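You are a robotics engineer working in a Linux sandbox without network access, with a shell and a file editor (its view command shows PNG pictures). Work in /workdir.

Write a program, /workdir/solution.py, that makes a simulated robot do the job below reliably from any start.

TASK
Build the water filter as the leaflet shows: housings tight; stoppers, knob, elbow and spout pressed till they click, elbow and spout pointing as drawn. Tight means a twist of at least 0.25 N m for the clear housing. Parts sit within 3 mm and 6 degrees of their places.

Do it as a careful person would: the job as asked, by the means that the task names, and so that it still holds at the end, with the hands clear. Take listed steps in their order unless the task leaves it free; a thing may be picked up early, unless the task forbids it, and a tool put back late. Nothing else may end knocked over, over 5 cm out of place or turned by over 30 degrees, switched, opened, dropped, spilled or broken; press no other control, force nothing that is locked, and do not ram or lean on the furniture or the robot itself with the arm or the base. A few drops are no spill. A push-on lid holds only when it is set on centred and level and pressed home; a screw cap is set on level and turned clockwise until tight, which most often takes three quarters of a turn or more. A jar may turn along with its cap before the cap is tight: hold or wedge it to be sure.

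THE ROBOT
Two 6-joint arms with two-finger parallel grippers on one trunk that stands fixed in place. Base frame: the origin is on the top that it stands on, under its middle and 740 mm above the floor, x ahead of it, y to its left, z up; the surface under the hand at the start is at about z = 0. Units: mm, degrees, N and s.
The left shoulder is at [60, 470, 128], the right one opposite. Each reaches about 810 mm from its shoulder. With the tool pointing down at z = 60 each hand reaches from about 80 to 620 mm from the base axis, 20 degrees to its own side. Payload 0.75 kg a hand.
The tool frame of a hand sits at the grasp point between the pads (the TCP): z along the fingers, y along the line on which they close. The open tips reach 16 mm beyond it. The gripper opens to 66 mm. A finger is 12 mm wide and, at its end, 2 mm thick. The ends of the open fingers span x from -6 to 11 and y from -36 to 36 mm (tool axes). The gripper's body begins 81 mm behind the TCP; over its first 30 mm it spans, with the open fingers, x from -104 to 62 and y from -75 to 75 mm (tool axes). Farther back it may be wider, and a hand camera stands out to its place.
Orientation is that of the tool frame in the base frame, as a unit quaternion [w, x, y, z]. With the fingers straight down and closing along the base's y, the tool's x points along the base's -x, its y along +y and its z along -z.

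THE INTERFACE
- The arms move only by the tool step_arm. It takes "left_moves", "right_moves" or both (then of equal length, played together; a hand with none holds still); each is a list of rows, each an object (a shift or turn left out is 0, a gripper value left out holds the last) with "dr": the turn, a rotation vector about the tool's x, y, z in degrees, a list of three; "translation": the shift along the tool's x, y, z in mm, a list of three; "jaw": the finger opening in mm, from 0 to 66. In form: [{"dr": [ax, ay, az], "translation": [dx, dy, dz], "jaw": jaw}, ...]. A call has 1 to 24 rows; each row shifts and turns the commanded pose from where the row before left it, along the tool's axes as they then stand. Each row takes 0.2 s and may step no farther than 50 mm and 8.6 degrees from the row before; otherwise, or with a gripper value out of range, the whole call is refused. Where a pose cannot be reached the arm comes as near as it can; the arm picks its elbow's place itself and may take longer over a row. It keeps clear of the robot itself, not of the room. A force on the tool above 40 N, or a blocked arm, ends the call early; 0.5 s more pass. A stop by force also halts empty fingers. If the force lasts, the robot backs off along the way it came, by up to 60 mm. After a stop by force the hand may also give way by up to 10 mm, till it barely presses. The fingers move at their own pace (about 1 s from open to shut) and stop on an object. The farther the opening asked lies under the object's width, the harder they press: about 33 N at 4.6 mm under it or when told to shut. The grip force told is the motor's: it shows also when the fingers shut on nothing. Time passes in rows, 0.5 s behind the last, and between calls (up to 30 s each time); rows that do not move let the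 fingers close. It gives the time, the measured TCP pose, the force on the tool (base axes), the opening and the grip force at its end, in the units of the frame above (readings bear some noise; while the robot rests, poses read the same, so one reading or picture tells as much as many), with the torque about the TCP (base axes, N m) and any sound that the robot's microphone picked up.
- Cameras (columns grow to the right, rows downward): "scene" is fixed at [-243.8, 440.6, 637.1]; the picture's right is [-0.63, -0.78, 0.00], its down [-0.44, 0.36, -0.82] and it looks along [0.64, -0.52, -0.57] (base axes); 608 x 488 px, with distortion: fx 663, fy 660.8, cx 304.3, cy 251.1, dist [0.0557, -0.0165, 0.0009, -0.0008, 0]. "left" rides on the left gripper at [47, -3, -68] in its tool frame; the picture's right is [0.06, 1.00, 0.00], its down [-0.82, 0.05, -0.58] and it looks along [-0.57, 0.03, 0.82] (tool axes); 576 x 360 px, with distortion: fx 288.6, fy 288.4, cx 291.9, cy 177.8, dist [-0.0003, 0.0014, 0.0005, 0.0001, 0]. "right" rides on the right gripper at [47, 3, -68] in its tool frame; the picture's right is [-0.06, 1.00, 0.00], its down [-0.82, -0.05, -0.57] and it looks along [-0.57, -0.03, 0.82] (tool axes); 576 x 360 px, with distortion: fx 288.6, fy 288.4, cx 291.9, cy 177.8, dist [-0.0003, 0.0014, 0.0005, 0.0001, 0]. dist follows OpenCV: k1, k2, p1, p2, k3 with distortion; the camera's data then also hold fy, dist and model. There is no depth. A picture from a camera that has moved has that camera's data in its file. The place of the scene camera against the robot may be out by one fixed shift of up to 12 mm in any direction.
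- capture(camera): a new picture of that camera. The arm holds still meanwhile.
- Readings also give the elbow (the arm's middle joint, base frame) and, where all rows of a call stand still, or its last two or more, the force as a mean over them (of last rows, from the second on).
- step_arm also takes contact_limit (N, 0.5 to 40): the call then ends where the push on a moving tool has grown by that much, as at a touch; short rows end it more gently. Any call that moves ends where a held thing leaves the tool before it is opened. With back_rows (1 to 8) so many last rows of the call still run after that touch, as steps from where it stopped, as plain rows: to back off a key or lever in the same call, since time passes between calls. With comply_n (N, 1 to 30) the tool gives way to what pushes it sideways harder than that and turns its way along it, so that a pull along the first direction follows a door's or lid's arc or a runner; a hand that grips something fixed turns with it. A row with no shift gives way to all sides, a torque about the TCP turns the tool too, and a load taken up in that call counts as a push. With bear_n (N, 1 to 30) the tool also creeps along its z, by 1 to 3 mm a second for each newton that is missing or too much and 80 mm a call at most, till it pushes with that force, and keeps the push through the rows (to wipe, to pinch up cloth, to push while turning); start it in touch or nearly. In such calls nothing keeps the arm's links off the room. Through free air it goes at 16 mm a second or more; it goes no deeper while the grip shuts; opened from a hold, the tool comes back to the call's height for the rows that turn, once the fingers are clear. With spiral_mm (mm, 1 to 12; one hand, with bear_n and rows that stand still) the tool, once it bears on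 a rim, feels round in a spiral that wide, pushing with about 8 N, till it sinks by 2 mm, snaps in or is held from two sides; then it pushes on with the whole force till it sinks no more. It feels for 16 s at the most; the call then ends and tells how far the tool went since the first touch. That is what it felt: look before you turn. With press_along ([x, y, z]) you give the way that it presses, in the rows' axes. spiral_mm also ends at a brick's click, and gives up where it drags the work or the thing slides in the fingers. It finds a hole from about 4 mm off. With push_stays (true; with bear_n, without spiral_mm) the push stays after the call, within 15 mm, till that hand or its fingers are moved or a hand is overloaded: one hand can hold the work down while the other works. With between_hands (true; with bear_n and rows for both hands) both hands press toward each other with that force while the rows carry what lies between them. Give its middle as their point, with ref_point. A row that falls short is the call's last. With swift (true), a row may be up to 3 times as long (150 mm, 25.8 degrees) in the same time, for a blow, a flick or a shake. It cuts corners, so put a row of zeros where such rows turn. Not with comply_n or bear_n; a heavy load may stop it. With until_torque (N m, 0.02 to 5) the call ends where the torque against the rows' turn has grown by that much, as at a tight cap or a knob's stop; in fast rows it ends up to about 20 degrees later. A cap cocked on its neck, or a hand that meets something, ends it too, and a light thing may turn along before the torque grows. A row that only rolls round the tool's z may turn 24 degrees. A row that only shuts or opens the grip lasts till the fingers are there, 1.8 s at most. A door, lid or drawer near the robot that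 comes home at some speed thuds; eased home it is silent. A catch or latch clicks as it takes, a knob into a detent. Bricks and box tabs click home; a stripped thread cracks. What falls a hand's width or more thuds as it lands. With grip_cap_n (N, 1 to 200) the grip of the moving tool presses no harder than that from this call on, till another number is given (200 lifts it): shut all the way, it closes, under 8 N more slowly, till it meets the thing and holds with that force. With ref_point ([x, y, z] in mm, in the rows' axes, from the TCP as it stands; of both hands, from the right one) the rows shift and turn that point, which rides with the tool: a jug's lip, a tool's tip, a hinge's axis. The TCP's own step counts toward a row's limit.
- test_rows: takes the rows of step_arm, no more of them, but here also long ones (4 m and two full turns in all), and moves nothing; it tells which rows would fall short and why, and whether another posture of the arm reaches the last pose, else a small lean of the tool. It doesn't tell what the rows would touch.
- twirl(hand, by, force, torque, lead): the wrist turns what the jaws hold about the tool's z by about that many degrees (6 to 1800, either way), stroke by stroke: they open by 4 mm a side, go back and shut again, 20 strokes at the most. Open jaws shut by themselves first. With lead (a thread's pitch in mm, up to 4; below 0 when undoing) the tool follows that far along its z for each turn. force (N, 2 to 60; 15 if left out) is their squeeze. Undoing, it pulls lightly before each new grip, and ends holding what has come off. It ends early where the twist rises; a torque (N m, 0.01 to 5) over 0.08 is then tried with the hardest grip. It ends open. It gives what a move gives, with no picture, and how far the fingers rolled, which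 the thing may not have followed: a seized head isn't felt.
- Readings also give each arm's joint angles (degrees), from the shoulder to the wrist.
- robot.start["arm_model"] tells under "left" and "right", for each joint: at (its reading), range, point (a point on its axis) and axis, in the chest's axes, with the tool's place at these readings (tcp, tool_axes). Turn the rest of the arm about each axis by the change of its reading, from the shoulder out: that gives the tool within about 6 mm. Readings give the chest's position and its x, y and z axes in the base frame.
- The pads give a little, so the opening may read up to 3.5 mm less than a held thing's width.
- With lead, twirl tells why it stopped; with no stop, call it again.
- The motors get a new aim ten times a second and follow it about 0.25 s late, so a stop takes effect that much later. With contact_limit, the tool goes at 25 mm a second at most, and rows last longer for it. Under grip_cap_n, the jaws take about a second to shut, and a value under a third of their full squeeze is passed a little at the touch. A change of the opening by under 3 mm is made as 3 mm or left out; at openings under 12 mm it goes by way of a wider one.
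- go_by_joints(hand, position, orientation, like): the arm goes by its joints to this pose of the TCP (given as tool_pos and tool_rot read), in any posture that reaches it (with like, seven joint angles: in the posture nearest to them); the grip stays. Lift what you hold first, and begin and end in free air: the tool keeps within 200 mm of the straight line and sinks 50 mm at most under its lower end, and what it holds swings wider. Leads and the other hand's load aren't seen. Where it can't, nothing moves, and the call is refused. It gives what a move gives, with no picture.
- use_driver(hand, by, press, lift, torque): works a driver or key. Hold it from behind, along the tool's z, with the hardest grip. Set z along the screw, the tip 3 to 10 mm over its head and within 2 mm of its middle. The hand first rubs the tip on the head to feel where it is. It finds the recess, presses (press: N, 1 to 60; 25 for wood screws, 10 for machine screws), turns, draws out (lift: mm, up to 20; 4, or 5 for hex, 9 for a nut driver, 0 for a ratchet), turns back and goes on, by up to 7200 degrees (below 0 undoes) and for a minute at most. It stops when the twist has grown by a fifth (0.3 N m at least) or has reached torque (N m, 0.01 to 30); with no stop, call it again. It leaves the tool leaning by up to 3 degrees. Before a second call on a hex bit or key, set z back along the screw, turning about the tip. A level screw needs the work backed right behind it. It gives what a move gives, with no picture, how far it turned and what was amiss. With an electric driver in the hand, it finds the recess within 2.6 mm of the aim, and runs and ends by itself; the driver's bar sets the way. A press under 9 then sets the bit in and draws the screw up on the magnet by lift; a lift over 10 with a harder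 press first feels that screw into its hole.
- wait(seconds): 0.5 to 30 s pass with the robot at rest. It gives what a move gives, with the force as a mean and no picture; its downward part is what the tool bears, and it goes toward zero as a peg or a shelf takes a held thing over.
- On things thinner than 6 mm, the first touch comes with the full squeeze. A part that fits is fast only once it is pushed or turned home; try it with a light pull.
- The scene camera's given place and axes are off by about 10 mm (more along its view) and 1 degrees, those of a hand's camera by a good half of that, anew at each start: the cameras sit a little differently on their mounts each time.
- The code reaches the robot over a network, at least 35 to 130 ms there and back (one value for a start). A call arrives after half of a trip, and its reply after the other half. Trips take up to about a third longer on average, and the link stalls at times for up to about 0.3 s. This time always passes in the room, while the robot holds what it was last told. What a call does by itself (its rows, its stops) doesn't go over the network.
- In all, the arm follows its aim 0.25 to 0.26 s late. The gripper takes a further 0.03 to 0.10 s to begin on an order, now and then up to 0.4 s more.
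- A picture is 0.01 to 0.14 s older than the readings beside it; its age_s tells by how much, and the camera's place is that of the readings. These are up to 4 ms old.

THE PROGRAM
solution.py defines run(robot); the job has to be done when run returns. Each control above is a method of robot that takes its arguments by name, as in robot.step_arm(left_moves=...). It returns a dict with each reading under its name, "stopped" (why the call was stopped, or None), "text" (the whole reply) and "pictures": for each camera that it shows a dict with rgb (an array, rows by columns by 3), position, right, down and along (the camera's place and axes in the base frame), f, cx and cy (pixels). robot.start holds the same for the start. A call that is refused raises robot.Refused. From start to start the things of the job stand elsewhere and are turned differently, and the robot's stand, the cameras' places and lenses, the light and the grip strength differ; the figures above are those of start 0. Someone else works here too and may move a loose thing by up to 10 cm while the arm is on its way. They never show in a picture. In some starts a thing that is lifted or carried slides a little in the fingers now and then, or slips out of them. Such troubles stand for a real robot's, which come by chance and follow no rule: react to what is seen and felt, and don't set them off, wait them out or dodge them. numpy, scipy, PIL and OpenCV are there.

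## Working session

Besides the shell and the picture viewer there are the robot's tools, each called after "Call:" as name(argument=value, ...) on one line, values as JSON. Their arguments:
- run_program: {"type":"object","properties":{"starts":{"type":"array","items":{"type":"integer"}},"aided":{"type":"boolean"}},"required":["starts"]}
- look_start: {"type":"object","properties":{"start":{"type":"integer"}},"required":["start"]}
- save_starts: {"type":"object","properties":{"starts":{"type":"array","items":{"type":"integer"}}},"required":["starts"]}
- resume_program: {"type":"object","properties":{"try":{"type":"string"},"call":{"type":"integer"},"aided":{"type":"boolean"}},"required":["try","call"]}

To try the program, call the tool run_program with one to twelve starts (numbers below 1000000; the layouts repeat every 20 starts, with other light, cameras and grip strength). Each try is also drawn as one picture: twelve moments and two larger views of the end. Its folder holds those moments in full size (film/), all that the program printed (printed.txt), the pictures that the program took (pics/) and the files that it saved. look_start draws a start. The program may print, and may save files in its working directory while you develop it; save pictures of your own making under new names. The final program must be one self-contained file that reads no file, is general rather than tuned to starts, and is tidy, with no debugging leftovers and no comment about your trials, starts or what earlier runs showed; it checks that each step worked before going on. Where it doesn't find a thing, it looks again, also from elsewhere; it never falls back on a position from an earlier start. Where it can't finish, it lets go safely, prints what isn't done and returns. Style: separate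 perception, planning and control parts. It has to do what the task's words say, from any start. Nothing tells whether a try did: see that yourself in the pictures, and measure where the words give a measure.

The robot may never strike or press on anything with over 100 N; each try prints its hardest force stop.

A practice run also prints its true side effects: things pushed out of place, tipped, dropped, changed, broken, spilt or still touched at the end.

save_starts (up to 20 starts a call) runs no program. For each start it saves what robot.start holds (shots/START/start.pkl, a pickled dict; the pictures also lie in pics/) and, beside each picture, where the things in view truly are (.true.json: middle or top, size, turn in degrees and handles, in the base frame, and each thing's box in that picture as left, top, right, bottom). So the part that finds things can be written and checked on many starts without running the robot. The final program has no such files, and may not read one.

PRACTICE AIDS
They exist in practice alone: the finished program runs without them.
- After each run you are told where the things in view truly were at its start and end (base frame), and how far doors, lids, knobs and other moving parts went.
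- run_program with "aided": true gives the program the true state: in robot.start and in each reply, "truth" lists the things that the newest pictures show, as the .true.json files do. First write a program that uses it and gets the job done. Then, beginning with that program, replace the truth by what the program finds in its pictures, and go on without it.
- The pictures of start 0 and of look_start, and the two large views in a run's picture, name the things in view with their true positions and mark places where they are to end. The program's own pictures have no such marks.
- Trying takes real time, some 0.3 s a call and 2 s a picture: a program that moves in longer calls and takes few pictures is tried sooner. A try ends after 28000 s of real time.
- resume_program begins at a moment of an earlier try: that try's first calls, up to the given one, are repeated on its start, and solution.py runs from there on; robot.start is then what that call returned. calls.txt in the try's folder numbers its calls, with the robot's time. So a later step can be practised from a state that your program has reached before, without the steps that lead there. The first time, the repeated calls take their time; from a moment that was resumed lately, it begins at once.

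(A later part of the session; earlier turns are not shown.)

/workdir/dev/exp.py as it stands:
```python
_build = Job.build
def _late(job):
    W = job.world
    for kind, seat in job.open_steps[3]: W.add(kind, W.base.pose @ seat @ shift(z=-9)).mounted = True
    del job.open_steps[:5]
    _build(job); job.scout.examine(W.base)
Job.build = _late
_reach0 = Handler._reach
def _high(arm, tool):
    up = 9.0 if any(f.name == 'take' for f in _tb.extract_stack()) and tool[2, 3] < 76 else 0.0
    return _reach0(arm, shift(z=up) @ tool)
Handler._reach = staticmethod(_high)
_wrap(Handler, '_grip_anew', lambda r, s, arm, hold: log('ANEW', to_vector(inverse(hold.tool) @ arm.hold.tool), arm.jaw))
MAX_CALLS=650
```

Call:
run_program(starts=[251,186,177,162,189,171], aided=true)

```text
start 251: the program ran to its end; ended at 264 s after 118 calls; force stops 0; side effects: none; picture: runs/054_start251/film.png
truly, at the start (base frame, mm): filter base middle [293.0, 7.0, 33.0], turned 26.0 degrees; seal ring middle [266.0, 374.0, 14.0], turned -90.0 degrees; sediment cartridge middle [443.0, 206.0, 49.0], turned -90.0 degrees; seal ring middle [266.0, 290.0, 14.0], turned -90.0 degrees; carbon cartridge middle [443.0, 374.0, 49.0], turned -90.0 degrees; seal ring middle [266.0, 206.0, 14.0], turned -90.0 degrees; ceramic cartridge middle [443.0, 290.0, 49.0], turned -90.0 degrees; drip catcher middle [263.0, -390.0, 14.0], turned -90.0 degrees; green stopper middle [363.0, 374.0, 13.0], turned -90.0 degrees; clear housing middle [446.0, -266.0, 72.0], turned -90.0 degrees; green stopper middle [334.0, 327.0, 13.0], turned 64.0 degrees; clear housing middle [446.0, -350.0, 72.0], turned -90.0 degrees; green stopper middle [331.0, 231.0, 13.0], turned -13.0 degrees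; clear housing middle [446.0, -434.0, 72.0], turned -90.0 degrees; inlet elbow middle [353.0, -245.0, 12.0], turned 6.0 degrees; valve knob middle [298.0, -312.0, 13.0], turned 121.0 degrees
truly, at the end (base frame, mm): filter base middle [293.0, 7.0, 33.0], turned 25.0 degrees; seal ring middle [266.0, 374.0, 14.0], turned -90.0 degrees; sediment cartridge middle [443.0, 206.0, 49.0], turned -90.0 degrees; seal ring middle [266.0, 290.0, 14.0], turned -90.0 degrees; carbon cartridge middle [443.0, 374.0, 49.0], turned -90.0 degrees; seal ring middle [266.0, 206.0, 14.0], turned -90.0 degrees; ceramic cartridge middle [443.0, 290.0, 49.0], turned -90.0 degrees; drip catcher middle [262.0, -390.0, 14.0], turned -90.0 degrees; green stopper middle [363.0, 374.0, 13.0], turned -90.0 degrees; clear housing middle [446.0, -266.0, 72.0], turned -90.0 degrees; green stopper middle [334.0, 327.0, 13.0], turned 64.0 degrees; clear housing middle [445.0, -350.0, 72.0], turned -90.0 degrees; green stopper middle [331.0, 231.0, 13.0], turned -13.0 degrees; clear housing middle [445.0, -434.0, 72.0], turned -90.0 degrees; inlet elbow middle [352.0, -245.0, 12.0], turned 5.0 degrees; valve knob middle [298.0, -312.0, 13.0], turned 121.0 degrees

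start 186: the program ran to its end; ended at 254 s after 117 calls; force stops 0; side effects: none; picture: runs/054_start186/film.png
truly, at the start (base frame, mm): filter base middle [282.0, -28.0, 33.0], turned 7.0 degrees; seal ring middle [266.0, 374.0, 14.0], turned -90.0 degrees; sediment cartridge middle [443.0, 206.0, 49.0], turned -90.0 degrees; seal ring middle [266.0, 290.0, 14.0], turned -90.0 degrees; carbon cartridge middle [443.0, 374.0, 49.0], turned -90.0 degrees; seal ring middle [266.0, 206.0, 14.0], turned -90.0 degrees; ceramic cartridge middle [443.0, 290.0, 49.0], turned -90.0 degrees; drip catcher middle [285.0, -413.0, 14.0], turned 144.0 degrees; green stopper middle [363.0, 374.0, 13.0], turned -90.0 degrees; clear housing middle [446.0, -266.0, 72.0], turned -90.0 degrees; green stopper middle [363.0, 290.0, 13.0], turned -90.0 degrees; clear housing middle [446.0, -350.0, 72.0], turned -90.0 degrees; green stopper middle [384.0, 225.0, 13.0], turned -143.0 degrees; clear housing middle [446.0, -434.0, 72.0], turned -90.0 degrees; inlet elbow middle [327.0, -292.0, 12.0], turned -114.0 degrees; valve knob middle [298.0, -249.0, 13.0], turned -155.0 degrees
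truly, at the end (base frame, mm): filter base middle [282.0, -28.0, 33.0], turned 7.0 degrees; seal ring middle [266.0, 374.0, 14.0], turned -90.0 degrees; sediment cartridge middle [443.0, 206.0, 49.0], turned -90.0 degrees; seal ring middle [266.0, 290.0, 14.0], turned -90.0 degrees; carbon cartridge middle [443.0, 374.0, 49.0], turned -90.0 degrees; seal ring middle [266.0, 206.0, 14.0], turned -90.0 degrees; ceramic cartridge middle [443.0, 290.0, 49.0], turned -90.0 degrees; drip catcher middle [284.0, -412.0, 14.0], turned 144.0 degrees; green stopper middle [363.0, 374.0, 13.0], turned -90.0 degrees; clear housing middle [445.0, -266.0, 72.0], turned -90.0 degrees; green stopper middle [363.0, 290.0, 13.0], turned -90.0 degrees; clear housing middle [445.0, -350.0, 72.0], turned -90.0 degrees; green stopper middle [384.0, 225.0, 13.0], turned -143.0 degrees; clear housing middle [445.0, -434.0, 72.0], turned -90.0 degrees; inlet elbow middle [326.0, -291.0, 12.0], turned -114.0 degrees; valve knob middle [297.0, -248.0, 13.0], turned -155.0 degrees

start 177: the program ran to its end; ended at 240 s after 112 calls; force stops 0; side effects: none; picture: runs/054_start177/film.png
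truly, at the start (base frame, mm): filter base middle [272.0, -12.0, 33.0], turned 0.0 degrees; seal ring middle [263.0, 371.0, 14.0], turned -92.0 degrees; sediment cartridge middle [433.0, 196.0, 49.0], turned -92.0 degrees; seal ring middle [259.0, 287.0, 14.0], turned -92.0 degrees; carbon cartridge middle [439.0, 364.0, 49.0], turned -92.0 degrees; seal ring middle [256.0, 203.0, 14.0], turned -92.0 degrees; ceramic cartridge middle [436.0, 280.0, 49.0], turned -92.0 degrees; drip catcher middle [292.0, -350.0, 14.0], turned 111.0 degrees; green stopper middle [359.0, 367.0, 13.0], turned -92.0 degrees; clear housing middle [446.0, -266.0, 72.0], turned -90.0 degrees; green stopper middle [383.0, 221.0, 13.0], turned -90.0 degrees; clear housing middle [446.0, -350.0, 72.0], turned -90.0 degrees; green stopper middle [326.0, 218.0, 13.0], turned -72.0 degrees; clear housing middle [446.0, -434.0, 72.0], turned -90.0 degrees; inlet elbow middle [386.0, -246.0, 12.0], turned -120.0 degrees; valve knob middle [264.0, -239.0, 13.0], turned 42.0 degrees
truly, at the end (base frame, mm): filter base middle [272.0, -12.0, 33.0], turned 0.0 degrees; seal ring middle [263.0, 371.0, 14.0], turned -92.0 degrees; seal ring middle [259.0, 287.0, 14.0], turned -92.0 degrees; carbon cartridge middle [439.0, 364.0, 49.0], turned -92.0 degrees; seal ring middle [256.0, 203.0, 14.0], turned -92.0 degrees; ceramic cartridge middle [436.0, 280.0, 49.0], turned -92.0 degrees; drip catcher middle [292.0, -350.0, 14.0], turned 111.0 degrees; green stopper middle [359.0, 367.0, 13.0], turned -92.0 degrees; clear housing middle [446.0, -266.0, 72.0], turned -90.0 degrees; green stopper middle [383.0, 221.0, 13.0], turned -90.0 degrees; clear housing middle [446.0, -350.0, 72.0], turned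 -90.0 degrees; green stopper middle [326.0, 218.0, 13.0], turned -72.0 degrees; clear housing middle [446.0, -434.0, 72.0], turned -90.0 degrees; inlet elbow middle [385.0, -246.0, 12.0], turned -120.0 degrees; valve knob middle [264.0, -239.0, 13.0], turned 42.0 degrees; spout middle [348.0, -56.0, 110.0], turned 1.0 degrees

start 162: the program ran to its end; ended at 254 s after 112 calls; force stops 0; side effects: none; picture: runs/054_start162/film.png
truly, at the start (base frame, mm): filter base middle [378.0, -105.0, 33.0], turned 3.0 degrees; seal ring middle [303.0, 331.0, 14.0], turned -87.0 degrees; sediment cartridge middle [488.0, 172.0, 49.0], turned -87.0 degrees; seal ring middle [307.0, 247.0, 14.0], turned -87.0 degrees; carbon cartridge middle [480.0, 340.0, 49.0], turned -87.0 degrees; seal ring middle [311.0, 163.0, 14.0], turned -87.0 degrees; ceramic cartridge middle [484.0, 256.0, 49.0], turned -87.0 degrees; drip catcher middle [309.0, -410.0, 14.0], turned -17.0 degrees; green stopper middle [400.0, 336.0, 13.0], turned -87.0 degrees; clear housing middle [496.0, -316.0, 72.0], turned -90.0 degrees; green stopper middle [320.0, 98.0, 12.0], turned -175.0 degrees; clear housing middle [496.0, -400.0, 72.0], turned -90.0 degrees; green stopper middle [428.0, 227.0, 13.0], turned -122.0 degrees; clear housing middle [496.0, -484.0, 72.0], turned -90.0 degrees; inlet elbow middle [423.0, -283.0, 14.0], turned -17.0 degrees; valve knob middle [313.0, -325.0, 13.0], turned -90.0 degrees
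truly, at the end (base frame, mm): filter base middle [378.0, -105.0, 33.0], turned 3.0 degrees; seal ring middle [303.0, 331.0, 14.0], turned -87.0 degrees; sediment cartridge middle [488.0, 172.0, 49.0], turned -87.0 degrees; seal ring middle [307.0, 247.0, 14.0], turned -87.0 degrees; carbon cartridge middle [480.0, 340.0, 49.0], turned -87.0 degrees; seal ring middle [311.0, 163.0, 14.0], turned -87.0 degrees; ceramic cartridge middle [484.0, 256.0, 49.0], turned -87.0 degrees; drip catcher middle [308.0, -409.0, 14.0], turned -17.0 degrees; green stopper middle [400.0, 336.0, 13.0], turned -87.0 degrees; clear housing middle [496.0, -316.0, 72.0], turned -90.0 degrees; green stopper middle [320.0, 98.0, 12.0], turned -175.0 degrees; clear housing middle [495.0, -400.0, 72.0], turned -90.0 degrees; green stopper middle [428.0, 227.0, 13.0], turned -122.0 degrees; clear housing middle [495.0, -484.0, 72.0], turned -90.0 degrees; inlet elbow middle [422.0, -282.0, 14.0], turned -17.0 degrees; valve knob middle [313.0, -324.0, 13.0], turned -90.0 degrees

start 189: the program ran to its end; ended at 272 s after 121 calls; force stops 0; side effects: none; picture: runs/054_start189/film.png
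truly, at the start (base frame, mm): filter base middle [326.0, -167.0, 33.0], turned -157.0 degrees; seal ring middle [316.0, 274.0, 14.0], turned -90.0 degrees; sediment cartridge middle [493.0, 106.0, 49.0], turned -90.0 degrees; seal ring middle [316.0, 190.0, 14.0], turned -90.0 degrees; carbon cartridge middle [493.0, 274.0, 49.0], turned -90.0 degrees; seal ring middle [316.0, 106.0, 14.0], turned -90.0 degrees; ceramic cartridge middle [493.0, 190.0, 49.0], turned -90.0 degrees; drip catcher middle [306.0, -509.0, 14.0], turned -130.0 degrees; green stopper middle [413.0, 274.0, 13.0], turned -90.0 degrees; clear housing middle [483.0, -360.0, 72.0], turned -88.0 degrees; green stopper middle [388.0, 72.0, 13.0], turned 80.0 degrees; clear housing middle [485.0, -444.0, 72.0], turned -88.0 degrees; green stopper middle [353.0, 42.0, 9.0], turned -103.0 degrees; clear housing middle [488.0, -528.0, 72.0], turned -88.0 degrees; inlet elbow middle [317.0, -423.0, 12.0], turned 150.0 degrees; valve knob middle [412.0, -365.0, 13.0], turned -83.0 degrees
truly, at the end (base frame, mm): filter base middle [326.0, -167.0, 33.0], turned -157.0 degrees; seal ring middle [316.0, 274.0, 14.0], turned -90.0 degrees; sediment cartridge middle [493.0, 106.0, 49.0], turned -90.0 degrees; seal ring middle [316.0, 190.0, 14.0], turned -90.0 degrees; carbon cartridge middle [493.0, 274.0, 49.0], turned -90.0 degrees; seal ring middle [316.0, 106.0, 14.0], turned -90.0 degrees; ceramic cartridge middle [493.0, 190.0, 49.0], turned -90.0 degrees; drip catcher middle [304.0, -508.0, 14.0], turned -130.0 degrees; green stopper middle [413.0, 274.0, 13.0], turned -90.0 degrees; clear housing middle [482.0, -359.0, 72.0], turned -89.0 degrees; green stopper middle [388.0, 72.0, 13.0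], turned 80.0 degrees; clear housing middle [484.0, -443.0, 72.0], turned -89.0 degrees; green stopper middle [353.0, 42.0, 9.0], turned -103.0 degrees; clear housing middle [486.0, -527.0, 72.0], turned -89.0 degrees; inlet elbow middle [316.0, -421.0, 12.0], turned 150.0 degrees; valve knob middle [411.0, -364.0, 13.0], turned -84.0 degrees

start 171: the program ran to its end; ended at 289 s after 126 calls; force stops 0; side effects: none; picture: runs/054_start171/film.png
truly, at the start (base frame, mm): filter base middle [293.0, 7.0, 33.0], turned 26.0 degrees; seal ring middle [266.0, 374.0, 14.0], turned -90.0 degrees; sediment cartridge middle [443.0, 206.0, 49.0], turned -90.0 degrees; seal ring middle [266.0, 290.0, 14.0], turned -90.0 degrees; carbon cartridge middle [443.0, 374.0, 49.0], turned -90.0 degrees; seal ring middle [266.0, 206.0, 14.0], turned -90.0 degrees; ceramic cartridge middle [443.0, 290.0, 49.0], turned -90.0 degrees; drip catcher middle [263.0, -390.0, 14.0], turned -90.0 degrees; green stopper middle [363.0, 374.0, 13.0], turned -90.0 degrees; clear housing middle [446.0, -266.0, 72.0], turned -90.0 degrees; green stopper middle [334.0, 327.0, 13.0], turned 64.0 degrees; clear housing middle [446.0, -350.0, 72.0], turned -90.0 degrees; green stopper middle [331.0, 231.0, 13.0], turned -13.0 degrees; clear housing middle [446.0, -434.0, 72.0], turned -90.0 degrees; inlet elbow middle [353.0, -245.0, 12.0], turned 6.0 degrees; valve knob middle [298.0, -312.0, 13.0], turned 121.0 degrees
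truly, at the end (base frame, mm): filter base middle [293.0, 7.0, 33.0], turned 25.0 degrees; seal ring middle [266.0, 374.0, 14.0], turned -90.0 degrees; sediment cartridge middle [443.0, 206.0, 49.0], turned -90.0 degrees; seal ring middle [266.0, 290.0, 14.0], turned -90.0 degrees; carbon cartridge middle [443.0, 374.0, 49.0], turned -90.0 degrees; seal ring middle [266.0, 206.0, 14.0], turned -90.0 degrees; ceramic cartridge middle [443.0, 290.0, 49.0], turned -90.0 degrees; drip catcher middle [263.0, -390.0, 14.0], turned -90.0 degrees; green stopper middle [363.0, 374.0, 13.0], turned -90.0 degrees; clear housing middle [446.0, -266.0, 72.0], turned -90.0 degrees; green stopper middle [334.0, 327.0, 13.0], turned 64.0 degrees; clear housing middle [446.0, -350.0, 72.0], turned -90.0 degrees; green stopper middle [331.0, 231.0, 13.0], turned -13.0 degrees; clear housing middle [446.0, -434.0, 72.0], turned -90.0 degrees; inlet elbow middle [353.0, -245.0, 12.0], turned 6.0 degrees; valve knob middle [298.0, -312.0, 13.0], turned 121.0 degrees
```

```bash
cd /workdir && for r in runs/054_*; do echo == $r; awk '/MOVE spout/{f=1} f' $r/log.txt | grep "FAILURE\|BLOCKED\|POKE\|ANEW\|ROLL\|EXAMINE\|STANCE\|grip jaw\|snap\|Error" | cut -c1-110; done
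```

```text
== runs/054_start162
[59]   grip jaw 8.5 33.2 off [-4.3  0.5 -8.4] 
[81] ANEW [ 1.5  0.4 -0.9  0.7 -2.  -0.7] 8.3
[91]   ROLL -0.71 TRUE [ 455. -143.  111.] y2.0 t2 TRUE [ 378. -105.   33.] y3.0 t0
[92] << heard: snap
[104] EXAMINE True spout [ 459.  -145.9  107.9] y3 t0 TRUE [ 456. -146.  110.] y2.0 t0
[111] EXAMINE True base [ 380.8 -104.8   33.5] y-177 t0 TRUE [ 378. -105.   33.] y3.0 t0
== runs/054_start171
[56]   grip jaw 8.2 29.8 off [-4.6 -0.  -6.7] 
[80] ANEW [-1.5  0.4 -1.8  0.9 -0.1 -0.5] 8.2
[91]   ROLL 1.7 TRUE [381.   0. 112.] y27.0 t1 TRUE [293.   7.  33.] y26.0 t0
[103]   ROLL -0.59 TRUE [381.   1. 112.] y25.0 t1 TRUE [293.   7.  33.] y26.0 t0
[106] << heard: snap
[118] EXAMINE True spout [377.5  -4.2 108.4] y24 t1 TRUE [380.   0. 110.] y24.0 t0
[125] EXAMINE True base [289.9   1.3  33.5] y-154 t0 TRUE [293.   7.  33.] y25.0 t0
== runs/054_start177
[59]   grip jaw 8.4 33.1 off [ 0.   0.3 -8.9] 
[81] ANEW [ 1.7  0.3 -0.1  0.6  0.   0.4] 8.4
[89]   ROLL 0.62  TRUE [272. -12.  33.] y0.0 t0
[90] << heard: snap
[103] EXAMINE True spout [345.6 -56.  109. ] y1 t0 
[111] EXAMINE True base [269.2 -11.4  33.5] y-180 t0 TRUE [272. -12.  33.] y0.0 t0
== runs/054_start186
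[58]   grip jaw 8.4 32.6 off [-2.3 -0.3 -7.5] 
[81] ANEW [ 1.2  0.3 -1.6  0.6 -0.  -0.5] 8.4
[93]   ROLL 0.99  TRUE [282. -28.  33.] y7.0 t0
[96] << heard: snap
[108] EXAMINE True spout [356.4 -64.6 109.2] y8 t0 
[116] EXAMINE True base [276.1 -26.8  33.5] y-174 t0 TRUE [282. -28.  33.] y7.0 t0
== runs/054_start189
[59]   grip jaw 8.4 29.3 off [-0.6  0.2 -8.7] 
[81] ANEW [ 2.6  0.1  0.1 -0.1 -2.3 -0.5] 8.4
[90]   ROLL -2.3 TRUE [ 242. -159.  109.] y-158.0 t3 TRUE [ 326. -167.   33.] y-157.0 t0
[98]   ROLL 0.3 TRUE [ 240. -156.  110.] y-156.0 t1 TRUE [ 326. -167.   33.] y-157.0 t0
[101] << heard: snap
[113] EXAMINE True spout [ 237.6 -155.8  109.7] y-156 t1 TRUE [ 238. -156.  110.] y-156.0 t0
[120] EXAMINE True base [ 325.4 -165.9   33.5] y23 t0 TRUE [ 326. -167.   33.] y-157.0 t0
== runs/054_start251
[56]   grip jaw 8.3 33.3 off [-4.   0.  -6.7] 
[80] ANEW [-1.   0.3 -1.8  1.2 -0.6 -0.5] 8.3
[90]   ROLL -0.03  TRUE [293.   7.  33.] y26.0 t0
[93] << heard: snap
[106] EXAMINE True spout [376.3  -3.2 107.5] y25 t0 
[117] EXAMINE True base [289.3   2.5  33.5] y-154 t0 TRUE [293.   7.  33.] y25.0 t0
```

```bash
cd /workdir; : > dev/exp.py; cat src/e_vision.py src/g_finder.py
```

```text
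# =============================================================================
# Perception, part one: pictures, and fitting a known shape to their edges.
# =============================================================================

# Lines of one finger in the tool frame; y counts outward from the pad.
FINGER_EDGES = [((8.47, 2.18, 15.0), (13.6, 13.2, -10.2)), ((6.5, -0.05, 15.8), (-0.8, -0.1, 15.6)),
                ((-2.1, 0.05, 14.0), (-21.7, 5.57, -40.0))]
FINGER_HULLS = [[(8.3, 1.8, 15.8), (7.5, 0, 15.8), (-1.6, 0, 15.6), (-36, 9.6, -79), (-36, 60, -79), (22.5, 32.3, -54)],
                [(27, 10, -45), (27, 30, -45), (27, 42, -54), (-20, 42, -70), (-20, 12, -70)]]


class View:
    """One picture of a hand camera, with the arm's readings and what the hand held."""

    def __init__(self, picture, model, joints, jaw, load=None):
        self.model, self.joints, self.jaw, self.load = model, joints, jaw, load
        self.focal = np.array([picture["f"], picture.get("fy", picture["f"])])
        self.middle = np.array([picture["cx"], picture["cy"]])
        self.distortion = np.array(picture.get("dist", np.zeros(5)), float)
        self.image = cv2.GaussianBlur(np.asarray(picture["rgb"], np.float32), (0, 0), 0.7)
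        self.image *= balancing_gains(self.image[::4, ::4].reshape(-1, 3))
        self.slope_x = cv2.Scharr(self.image, -1, 1, 0) / 32
        self.slope_y = cv2.Scharr(self.image, -1, 0, 1) / 32
        self.refresh()

    def refresh(self):
        """Takes over the arm's present calibration."""
        self.tool = self.model.tool(self.joints)
        self.pose = self.tool @ self.model.mount
        self.inside = np.pad(np.ones(np.subtract(self.image.shape[:2], 6), np.float32), 3)
        self.past_fingers = self.inside * (cv2.dilate(self._finger_mask(), np.ones((9, 9))) == 0)
        self.free = self.past_fingers * (cv2.dilate(self._load_mask(), np.ones((9, 9))) == 0)
        self._fields = {}

    def _finger_mask(self):
        mask = np.zeros(self.image.shape[:2], np.uint8)
        for hull in FINGER_HULLS:
            for side in (-1, 1):
                corners = self.project(apply(inverse(self.model.mount), finger_points(hull, self.jaw, side)))
                cv2.fillConvexPoly(mask, cv2.convexHull(corners.astype(np.int32)), 1)
        return mask

    def _load_mask(self):
        rows, columns = self.image.shape[:2]
        if self.load is None:
            return np.zeros((rows, columns), np.uint8)
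        thing, in_tool = self.load
        camera = inverse(in_tool) @ self.model.mount
        grid = np.stack(np.meshgrid(np.arange(1.5, columns, 4), np.arange(1.5, rows, 4)), -1)
        far = apply(camera, 500 * self.rays(grid.reshape(-1, 2)))
        mask = hidden_by(thing.kind.solids, camera[:3, 3], far, 0.5).reshape(grid.shape[:2]).astype(np.uint8)
        return cv2.resize(mask, (columns, rows), interpolation=cv2.INTER_NEAREST)

    def project(self, points):
        """Pixels of points that are given in the camera's frame."""
        flat = points[..., :2] / np.maximum(points[..., 2:], 1.0)
        x, y = flat[..., 0], flat[..., 1]
        square = np.minimum(x * x + y * y, 2.0)
        k1, k2, p1, p2 = self.distortion[:4]
        gain = 1 + k1 * square + k2 * square ** 2 + 2 * (p1 * y + p2 * x)
        return np.stack([x * gain + p2 * square, y * gain + p1 * square], -1) * self.focal + self.middle

    def pixels(self, points):
        return self.project(apply(inverse(self.pose), points))

    def rays(self, pixels):
        return unit(np.column_stack([(pixels - self.middle) / self.focal, np.ones(len(pixels))]))

    def colours(self):
        """For each name of a colour, where the picture shows it."""
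        light = self.image.mean(2)
        red, green, blue = np.moveaxis(self.image, 2, 0) / (light + 10)
        plain = (np.abs(red - blue) < 0.3) & (green - np.maximum(red, blue) < 0.1)
        masks = {"green": green - np.maximum(red, blue) > 0.1, "blue": blue - red > 0.27, "orange": red - blue > 0.4,
                 "black": plain & (light < 95), "grey": light < 125, "white": plain & (light > 100), "any": light >= 0}
        masks = {name: mask.astype(np.float32) for name, mask in masks.items()}
        return {**masks, "blue": cv2.dilate(masks["blue"], np.ones((7, 7)))}

    def edge_field(self, blur, whole):
        """Edge directions as doubled-angle vectors of capped strength, smeared by blur pixels."""
        if (blur, whole) not in self._fields:
            x, y = self.slope_x, self.slope_y
            field = np.dstack([(x * x - y * y).sum(2), 2 * (x * y).sum(2)])
            size = length(field) + 1e-6
            weight = np.clip((np.sqrt(size) - 2.5) / 9, 0, 1) * (self.inside if whole else self.free)
            field *= (weight / size)[..., None]
            self._fields[blur, whole] = cv2.GaussianBlur(field, (0, 0), blur) * max(1.0, blur / 1.6)
        return self._fields[blur, whole]

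    def find_edges(self, pixels, normals, reach, whole):
        """For each pixel the offset along its normal to the likeliest edge, and that edge's weight."""
        offsets = np.arange(-reach - 1, reach + 1.01, 0.5)
        grid = pixels[:, None] + offsets[None, :, None] * normals[:, None]
        x, y = sample(self.slope_x, grid), sample(self.slope_y, grid)
        across = length(x * normals[:, None, :1] + y * normals[:, None, 1:])
        along = length(y * normals[:, None, :1] - x * normals[:, None, 1:])
        peaks = ((across >= np.roll(across, 1, 1)) & (across > np.roll(across, -1, 1)) & (across > 1.8 * along)
                 & (sample(self.inside if whole else self.free, grid) > 0.99))
        merit = (peaks * np.sqrt(across) * np.exp(-0.5 * (offsets / reach) ** 2))[:, 1:-1]
        rows, best = np.arange(len(pixels)), merit.argmax(1) + 1
        before, peak, after = (across[rows, best + k] for k in (-1, 0, 1))
        weights = np.clip((peak - 3) / 14, 0, 1) * (merit.max(1) > 0)
        fine = 0.25 * (before - after) / np.minimum(before - 2 * peak + after, -1e-6)
        return np.where(weights > 0, offsets[best] + fine, 0.0), weights


def balancing_gains(colours):
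    """Gains for red, green and blue that make the picture's brighter half grey and of a standard brightness."""
    light = colours.mean(1)
    cast = np.median((colours / (light[:, None] + 1e-6))[light >= np.median(light)], axis=0)
    return 180.0 / max(np.percentile(light, 92), 90.0) / np.clip(cast, 0.8, 1.25)


def finger_points(points, jaw, side):
    return (np.array(points, float) + (0, jaw / 2, 0)) * (1, side, 1)


def sample(image, pixels):
    """The image's values at an array of pixels; zero outside it."""
    grid = pixels.astype(np.float32)
    values = cv2.remap(image, grid if grid.ndim == 3 else grid[None], None, cv2.INTER_LINEAR, borderValue=0)
    return values if grid.ndim == 3 else values[0]


class Contour:
    """The edges that a shape at some pose should show in one view, and how they move with the pose."""

    def __init__(self, view, points, tangents, in_camera):
        self.view = view
        self.pixels = view.project(apply(in_camera, points))
        ahead = unit(view.project(apply(in_camera, points + 0.05 * tangents)) - self.pixels)
        self.normals = np.column_stack([-ahead[:, 1], ahead[:, 0]])
        moves = [np.broadcast_to(axis, points.shape) for axis in np.eye(3)]
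        moves += [np.radians(np.cross(axis, points)) for axis in np.eye(3)]
        moved = view.project(apply(in_camera, points + 0.01 * np.array(moves)))
        self.motion = np.moveaxis(moved - self.pixels, 0, -1) / 0.01
        self.slope = np.einsum("ni,nik->nk", self.normals, self.motion)

    def match(self, moves, blur, whole):
        """The summed agreement with the picture's edges after each of many small moves."""
        pixels = self.pixels + (moves @ self.motion.reshape(-1, 6).T).reshape(len(moves), -1, 2)
        x, y = self.normals.T
        values = sample(self.view.edge_field(blur, whole), pixels)
        return values.reshape(len(moves), -1) @ np.column_stack([x * x - y * y, 2 * x * y]).ravel()


class Fit:
    """A fitted pose, the share of its edges that the pictures bear out, and the evidence for it."""

    def __init__(self, pose, score=0.0, count=0, information=None, pull=None):
        self.pose, self.score, self.count = pose, score, count
        self.information, self.pull = information, pull


class Fitter:
    """Finds the pose of one shape in some views. Blockers are things that may hide it."""

    def __init__(self, views, solids, blockers=(), in_hand=False):
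        self.views, self.solids, self.blockers, self.in_hand = views, solids, blockers, in_hand

    def contours(self, pose, pixel_step):
        found = []
        for view in self.views:
            in_camera = inverse(view.pose) @ pose
            eye = inverse(in_camera)[:3, 3]
            distance = max(60.0, min(solid.distance(eye) for solid in self.solids))
            points, tangents = outline_of(self.solids, eye, distance * pixel_step / view.focal[0])
            seen = self._visible(view, apply(pose, points)) if len(points) else []
            if np.sum(seen) >= 6:
                found.append(Contour(view, points[seen], tangents[seen], in_camera))
        return found

    def _visible(self, view, points):
        local = apply(inverse(view.pose), points)
        pixels = view.project(local)
        seen = sample(view.past_fingers if self.in_hand else view.free, pixels) > 0.99
        if self.in_hand:
            between = np.abs(apply(inverse(view.tool), points)[:, 1]) < view.jaw / 2 - 0.5
            seen |= between & (sample(view.inside, pixels) > 0.99)
        seen &= local[:, 2] > 15
        seen[seen] = ~behind(self.blockers, view.pose[:3, 3], points[seen])
        return seen

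    def colour_share(self, colour, points):
        """The share of these points that show this colour, where they are in sight."""
        shown = [value for view in self.views
                 for value in sample(view.colours[colour], view.pixels(points))[self._visible(view, points)]]
        return (sum(shown) + 0.1) / (len(shown) + 0.1)

    def fit(self, guess, covariance, tries=3):
        """The best fit near a guess; the covariance is that of the guess, in its own frame."""
        starts = [(np.zeros(6), 3.0)] + self._starts(guess, covariance, tries)
        fits = [self.refine(guess @ from_vector(move), guess, covariance, reach) for move, reach in starts]

        def merit(fit):
            move = to_vector(inverse(guess) @ fit.pose)
            return fit.score * fit.count / (fit.count + 10) - 0.004 * move @ np.linalg.solve(covariance, move)

        return max(fits, key=merit)

    def fit_nearest(self, guess, covariances):
        """The fit under the first covariance, unless a later and wider one bears out clearly more edges."""
        best = self.fit(guess, covariances[0], 1)
        for covariance in covariances[1:]:
            if best.score < 0.8:
                fit = self.fit(guess, covariance)
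                if fit.score > best.score + 0.1 and fit.score * fit.count > best.score * best.count + 12:
                    best = fit
        return best

    def _starts(self, guess, covariance, tries):
        """Promising moves away from the guess, by a random search that narrows down."""
        contours = self.contours(guess, 7.0) if tries else []
        if not contours:
            return []
        motion = np.vstack([contour.motion.reshape(-1, 6) for contour in contours])
        metric = 2 * motion.T @ motion / len(motion)
        doubt = np.sqrt(np.trace(metric @ covariance))
        random, root = np.random.default_rng(0), np.linalg.cholesky(covariance)
        moves = random.normal(size=(int(np.clip(100 * doubt, 300, 5000)), 6)) @ root.T
        moves[0] = 0
        blurs = [4.0, 4.0, 2.0, 2.0] if doubt > 12 else [2.0, 2.0, 1.2]
        for level, blur in enumerate(blurs):
            if level:
                nudges = random.normal(size=(len(moves), 120, 6)) @ root.T * 0.45 ** level
                nudges[:, 0] = 0
                moves = (moves[:, None] + nudges).reshape(-1, 6)
            merit = sum(contour.match(moves, blur, self.in_hand) for contour in contours)
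            moves = distinct_best(moves, merit, metric, 1.5 * blur, 3 * tries)
        return [(move, min(3 + 0.2 * doubt, 10)) for move in moves[:tries]]

    def refine(self, pose, guess, covariance, reach=3.0):
        """Draws the contour onto the nearest edges, by robust least squares."""
        stiffness = np.linalg.inv(covariance)
        for reach in np.geomspace(reach, 1.8, 5 if reach > 4.5 else 3):
            contours = self.contours(pose, 3.0)
            if not contours:
                return Fit(guess)
            edges = [c.view.find_edges(c.pixels, c.normals, round(2 * reach) / 2, self.in_hand) for c in contours]
            offsets, strengths = (np.concatenate(column) for column in zip(*edges))
            slope = np.vstack([contour.slope for contour in contours])
            home, move = to_vector(inverse(pose) @ guess), np.zeros(6)
            for _ in range(4):
                weights = strengths / (1 + ((offsets - slope @ move) / (0.3 * reach)) ** 2) ** 1.5
                information, pull = slope.T @ (weights[:, None] * slope), slope.T @ (weights * offsets)
                move = np.linalg.solve(information + stiffness, pull + stiffness @ home)
            pose = pose @ from_vector(move)
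        borne_out = np.minimum(strengths * 5, 1) * np.exp(-0.5 * ((offsets - slope @ move) / 0.9) ** 2)
        return Fit(pose, float(borne_out.mean()), len(offsets), information, pull - information @ move)


def behind(things, eye, points):
    """Which of the points are hidden from the eye by one of these things."""
    hidden = np.zeros(len(points), bool)
    for thing in things:
        back = inverse(thing.pose)
        local_eye, local = apply(back, eye), apply(back, points)
        near = thing.kind.bounds.blocks(local_eye, local, 0.0)
        if near.any():
            hidden[near] |= hidden_by(thing.kind.solids, local_eye, local[near], 0.3)
    return hidden


def distinct_best(moves, merit, metric, gap, count):
    """The best few moves that lie at least gap pixels from one another."""
    moves, chosen = moves[np.argsort(-merit)], []
    while len(moves) and len(chosen) < count:
        chosen.append(moves[0])
        apart = moves - moves[0]
        moves = moves[((apart @ metric) * apart).sum(1) > gap ** 2]
    return np.array(chosen)


def spread_about(frame, pose, spreads):
    """The covariance, in the pose's frame, of independent spreads along and about another frame's axes."""
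    carry = carry_motion(inverse(pose) @ frame)
    return carry @ np.diag(np.square(spreads)) @ carry.T


class FingerFitter(Fitter):
    """Finds the fingers, and with them the tool frame, in one view."""

    def __init__(self, view):
        edges = [finger_points(edge, view.jaw, side) for edge in FINGER_EDGES for side in (-1, 1)]
        super().__init__([view], [Lines(edges)], in_hand=True)

    def _visible(self, view, points):
        return sample(view.inside, view.pixels(points)) > 0.99

    def find(self, covariance):
        """A fit that both fingers bear out, or None. The camera may sit far from where it is said to."""
        view, moves = self.views[0], grid_of((-10, 0, 10), (-10, 0, 10), (-24, -12, 0, 12, 24))
        for move in moves[np.argsort(length(moves * (2, 2, 1)))]:
            fit = self.fit(shift(*view.pose[:3, :3] @ move) @ view.tool, covariance)
            if fit.score > 0.8:
                return fit
        return None


# =============================================================================
# Perception, part three: finding things whose places are not known.
# =============================================================================

LIKELY, FOUND, SURE = 0.5, 0.66, 0.85
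MISLEADING = {SPOUT: (5, 6, 6, 6), CATCHER: (9, 0.5, 0.5, 1)}


class Finder:
    """Searches some views for things of one kind. The thing that is sought, if known, hides nothing."""

    def __init__(self, world, kind, views, sought=None):
        self.world, self.kind, self.views, self.sought = world, kind, views, sought
        self.fitter = Fitter(views, kind.solids, world.blockers(sought))

    def find(self, centre, radius, count=1, least=FOUND, hints=(), doubt=None):
        """The best fits near a point or a hinted pose. Doubt tells for a pose how far the cameras may be off."""
        fits = [self.settled(self._polished(track(self.fitter, self.kind, hint, 2.0))) for hint in hints]
        for view in self.views:
            for guess in self._guesses(view, centre, radius, count + 2):
                if not any(quality(self.kind, fit) > FOUND and apart(self.kind, guess, fit.pose) < 4 for fit in fits):
                    fit = self._try(guess, view, doubt(guess) if doubt else 0.0)
                    fits.append(self.settled(fit) if quality(self.kind, fit) > LIKELY and not doubt else fit)
        chosen = []
        for fit in sorted(fits, key=self._rank, reverse=True):
            middles = np.array([Thing(self.kind, other.pose).middle for other in [fit] + chosen])
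            if self.merit(fit) > least and (length(middles[1:] - middles[0]) > 17).all():
                chosen.append(fit)
        return chosen[:count]

    def merit(self, fit):
        """The fit's score, less where it has few edges, the wrong colour or no room; none for a known thing."""
        known = [thing for thing in self.world.all(self.kind) if thing is not self.sought]
        if any(apart(self.kind, fit.pose, thing.pose) < 7 for thing in known):
            return 0.0
        colour = min(self.fitter.colour_share(name, apply(fit.pose, marks)) for name, marks in self.kind.marks.items())
        return quality(self.kind, fit) * min(1.0, 0.4 + colour) - 0.05 * max(0.0, self._overlap(fit.pose) - 3)

    def _rank(self, fit):
        """Of fits with about the same merit, the upright one and the one that explains more edges come first."""
        return self.merit(fit) + 0.06 * is_upright(fit.pose) + 0.3 * np.log(1 + fit.score * fit.count)

    def settled(self, fit):
        """The fit with the thing resting flat, if the pictures bear that out about as well."""
        level = self.world.at_rest(self.kind, fit.pose)
        flat = self.fitter.fit(level, spread_of(self.kind, level, 1.5, 0.1, 0.1, 4), 1)
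        return flat if flat.score > fit.score - 0.05 and apart(self.kind, flat.pose, fit.pose) < 4 else fit

    def _overlap(self, pose):
        """How deep a part would lie in the table or in other things. In a seat, only its like are in the way."""
        if not self.kind.pinches:
            return 0.0
        points = apply(pose, self.kind.skin)
        seated = any(apart(self.kind, pose, seat) < 14 for seat in self.world.seats(self.kind))
        others = self.world.all(self.kind) if seated else self.world.all(TRUNK, BASE, *TRAYS, *PARTS)
        heights = points[:, 2] - np.minimum(self.world.floor(points), TRAY_TOP)
        return -np.min([heights] + [distance_to(thing.kind.solids, apply(inverse(thing.pose), points))
                                    for thing in others if thing is not self.sought])

    def _try(self, guess, view, doubt):
        sight = guess[:3, :3].T @ unit(Thing(self.kind, guess).middle - view.pose[:3, 3])
        covariance = spread_of(self.kind, guess, 2.5, 1.0, self._yaw_step / 2, self._yaw_step / 2) + doubt
        covariance[:3, :3] += 36 * np.outer(sight, sight)
        return self._polished(self.fitter.fit(guess, covariance, 2))

    def _polished(self, fit):
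        """The spout's gleams and the catcher's slots make wrong poses fit. They are tried again while that helps."""
        while self.kind in MISLEADING and quality(self.kind, fit) > 0.8 * LIKELY:
            again = self.fitter.fit(fit.pose, spread_of(self.kind, fit.pose, *MISLEADING[self.kind]))
            if quality(self.kind, again) < quality(self.kind, fit) + 0.04:
                break
            fit = again
        return fit

    @property
    def _yaw_step(self):
        return min(20.0, 1300 / length(self.kind.bounds.high - self.kind.bounds.low))

    def _guesses(self, view, centre, radius, count):
        """The resting poses whose outlines agree best with the edges of one view."""
        steps = np.arange(-radius, radius, 3.5 if self.kind.pinches else 6.0)
        spots = grid_of(steps, steps, [0])
        spots = spots[length(spots) < radius] + (*centre[:2], 0)
        if self.kind.pinches:
            spots[:, 2] = self.world.floor(spots)
        unclaimed, found = self._unclaimed(view), []
        masks = {colour: view.colours[colour] * unclaimed for colour in self.kind.marks}
        for rest in self.kind.rests + self.kind.perches:
            rest = shift(*Thing(self.kind, rest).middle * (-1, -1, 0)) @ rest
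            sweep = self.kind.symmetry or (1 if abs(rest[2, 2]) > 0.99 else 360)
            yaws = np.linspace(0, sweep, int(np.ceil(sweep / self._yaw_step)), endpoint=False)
            entries = [entry for yaw in yaws for entry in self._best_spots(view, masks, turn(z=yaw) @ rest, spots)]
            best = []
            for agreement, pose in sorted(entries, key=lambda entry: -entry[0])[:40]:
                if len(best) < count and all(apart(self.kind, pose, other) > 9 for _, other in best):
                    best.append((agreement, pose))
            found += best
        least = 0.55 * max((agreement for agreement, _ in found), default=0.0)
        return [pose for agreement, pose in found if agreement > least]

    def _unclaimed(self, view):
        """Where a part could show in the view: near edges, and not on the parts that are known."""
        mask = view.free.astype(np.float32)
        if self.kind.pinches:
            width = 7 if self.kind is SPOUT else 45
            mask *= cv2.dilate(length(view.edge_field(2.0, False)), np.ones((width, width))) > 0.2
            for thing in self.fitter.blockers:
                corners = apply(inverse(view.pose) @ thing.pose, thing.kind.skin)
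                if thing.kind not in (BASE, SPOUT) and corners[:, 2].min() > 20:
                    cv2.fillConvexPoly(mask, cv2.convexHull(view.project(corners).astype(np.int32)), 0)
        return mask

    def _best_spots(self, view, masks, attitude, spots):
        """For each patch of spots, the agreement and pose at the best one that shows the right colour."""
        for colour, marks in self.kind.marks.items():
            if len(spots):
                shown = sample(masks[colour], view.pixels(spots[:, None] + apply(attitude, marks)))
                spots = spots[shown.mean(1) > 0.45]
        size = 70 if self.kind.pinches else 120
        patches = np.round(spots[:, 0] / size) + 100 * np.round(spots[:, 1] / size)
        found = []
        for patch in np.unique(patches):
            here = spots[patches == patch]
            in_camera = inverse(view.pose) @ shift(*here.mean(0)) @ attitude
            bearing = unit(apply(attitude, inverse(in_camera)[:3, 3]) @ attitude[:3, :3])
            contour = Contour(view, *sparse_outline(self.kind, tuple(np.round(5 * bearing))), in_camera)
            moves = np.pad((here - here.mean(0)) @ attitude[:3, :3], ((0, 0), (0, 3)))
            agreement = contour.match(moves, 2.0 if self.kind.pinches else 4.0, False) / len(contour.pixels)
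            found.append((agreement.max(), shift(*here[agreement.argmax()]) @ attitude))
        return found


def quality(kind, fit):
    """About 1 for a right fit, and less the fewer edges bear it out."""
    return fit.score * fit.count / (fit.count + 12) / kind.clarity


def nearest_twin(kind, pose, other):
    """Of the poses that look the same as this one, the one that is turned least from the other."""
    between = inverse(pose) @ other
    angle = heading((between[0, 0] + between[1, 1], between[1, 0] - between[0, 1]))
    return pose @ turn(z=round(angle / kind.symmetry) * kind.symmetry if kind.symmetry else angle)


def apart(kind, pose, other):
    """How far a thing's surface lies apart in two poses."""
    return length(apply(nearest_twin(kind, pose, other), kind.skin) - apply(other, kind.skin)).mean()


def track(fitter, kind, pose, reach=1.0):
    """The fit of a part that should be close to a pose."""
    spreads = [(1.0, 0.5, 0.5, 2.0), reach * np.array([2.5, 1.5, 3.0, 6.0])]
    return fitter.fit_nearest(pose, [spread_of(kind, pose, *spread) for spread in spreads])


def track_socket(fitter, pose, seat):
    """The fit of a level thing that should be close to a pose, above all near the seat."""
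    spreads = [(0.7, 0.7, 0.4, 0.1, 0.1, 0.2), (2.5, 2.5, 0.5, 0.1, 0.1, 0.8), (7, 7, 0.5, 0.1, 0.1, 2.5)]
    return fitter.fit_nearest(pose, [spread_about(shift(*seat[:3, 3]), pose, spread) for spread in spreads])


def track_in_hand(view, roll):
    """The fit of the held part, which may have slid down or swung between the pads, or rolled by about this much."""
    thing, in_hand = view.load
    pose, pads = view.tool @ in_hand, view.tool @ shift(PAD_MIDDLE, 0, 8)
    firm = spread_about(pads, pose, [0.7, 0.3, 0.7, 0.5, 0.7, 0.5]) + np.diag([0, 0, 0, 0, 0, roll ** 2])
    slid = firm + spread_of(thing.kind, pose, 0, 6, 0, 0)
    swung = [slid + spread_about(pads, pose, [2.5, 0.3, 2.5, swing / 5, swing, swing / 5]) for swing in (7, 25)]
    fitter = Fitter([view], thing.kind.solids, in_hand=True)
    fits = [fitter.fit_nearest(pose, [firm, slid, *swung])]
    if quality(thing.kind, fits[0]) < 0.75:
        for guess in [pads @ turn(y=swing) @ inverse(pads) @ pose for swing in (-60, -40, -20, 20, 40, 60)]:
            fit = fitter.fit(guess, spread_about(pads, guess, [4, 0.3, 4, 2, 8, 2]), 2)
            fits += [fit] * (quality(thing.kind, fit) > 0.95 and fit.count > 80)
    return max(fits, key=lambda fit: quality(thing.kind, fit))


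def track_roll(fitter, kind, pose):
    """The fit of a part that should be at a pose, but may have rolled about its own axis."""
    guesses = [pose @ turn(z=roll) for roll in (0, -5, 5, -11, 11, -18, 18)]
    fits = [fitter.fit(guess, np.diag(np.square([0.8, 0.8, 2, 0.8, 0.8, 4])), 1) for guess in guesses]
    return max(fits, key=lambda fit: quality(kind, fit) + 0.03 * (fit is fits[0]))


def is_upright(pose):
    return pose[2, 2] > 0.997


@functools.cache
def sparse_outline(kind, bearing):
    """A few points of the outline that a kind of thing shows from afar in this direction."""
    eye = Thing(kind, np.eye(4)).middle + 350 * unit(bearing)
    return outline_of(kind.solids, eye, 2 + length(kind.bounds.high - kind.bounds.low) / 30)


def spread_of(kind, pose, sideways, upward, tilt, yaw):
    """The covariance of a pose that may be off by so much about the thing's middle."""
    return spread_about(shift(*Thing(kind, pose).middle), pose, [sideways, sideways, upward, tilt, tilt, yaw])
```

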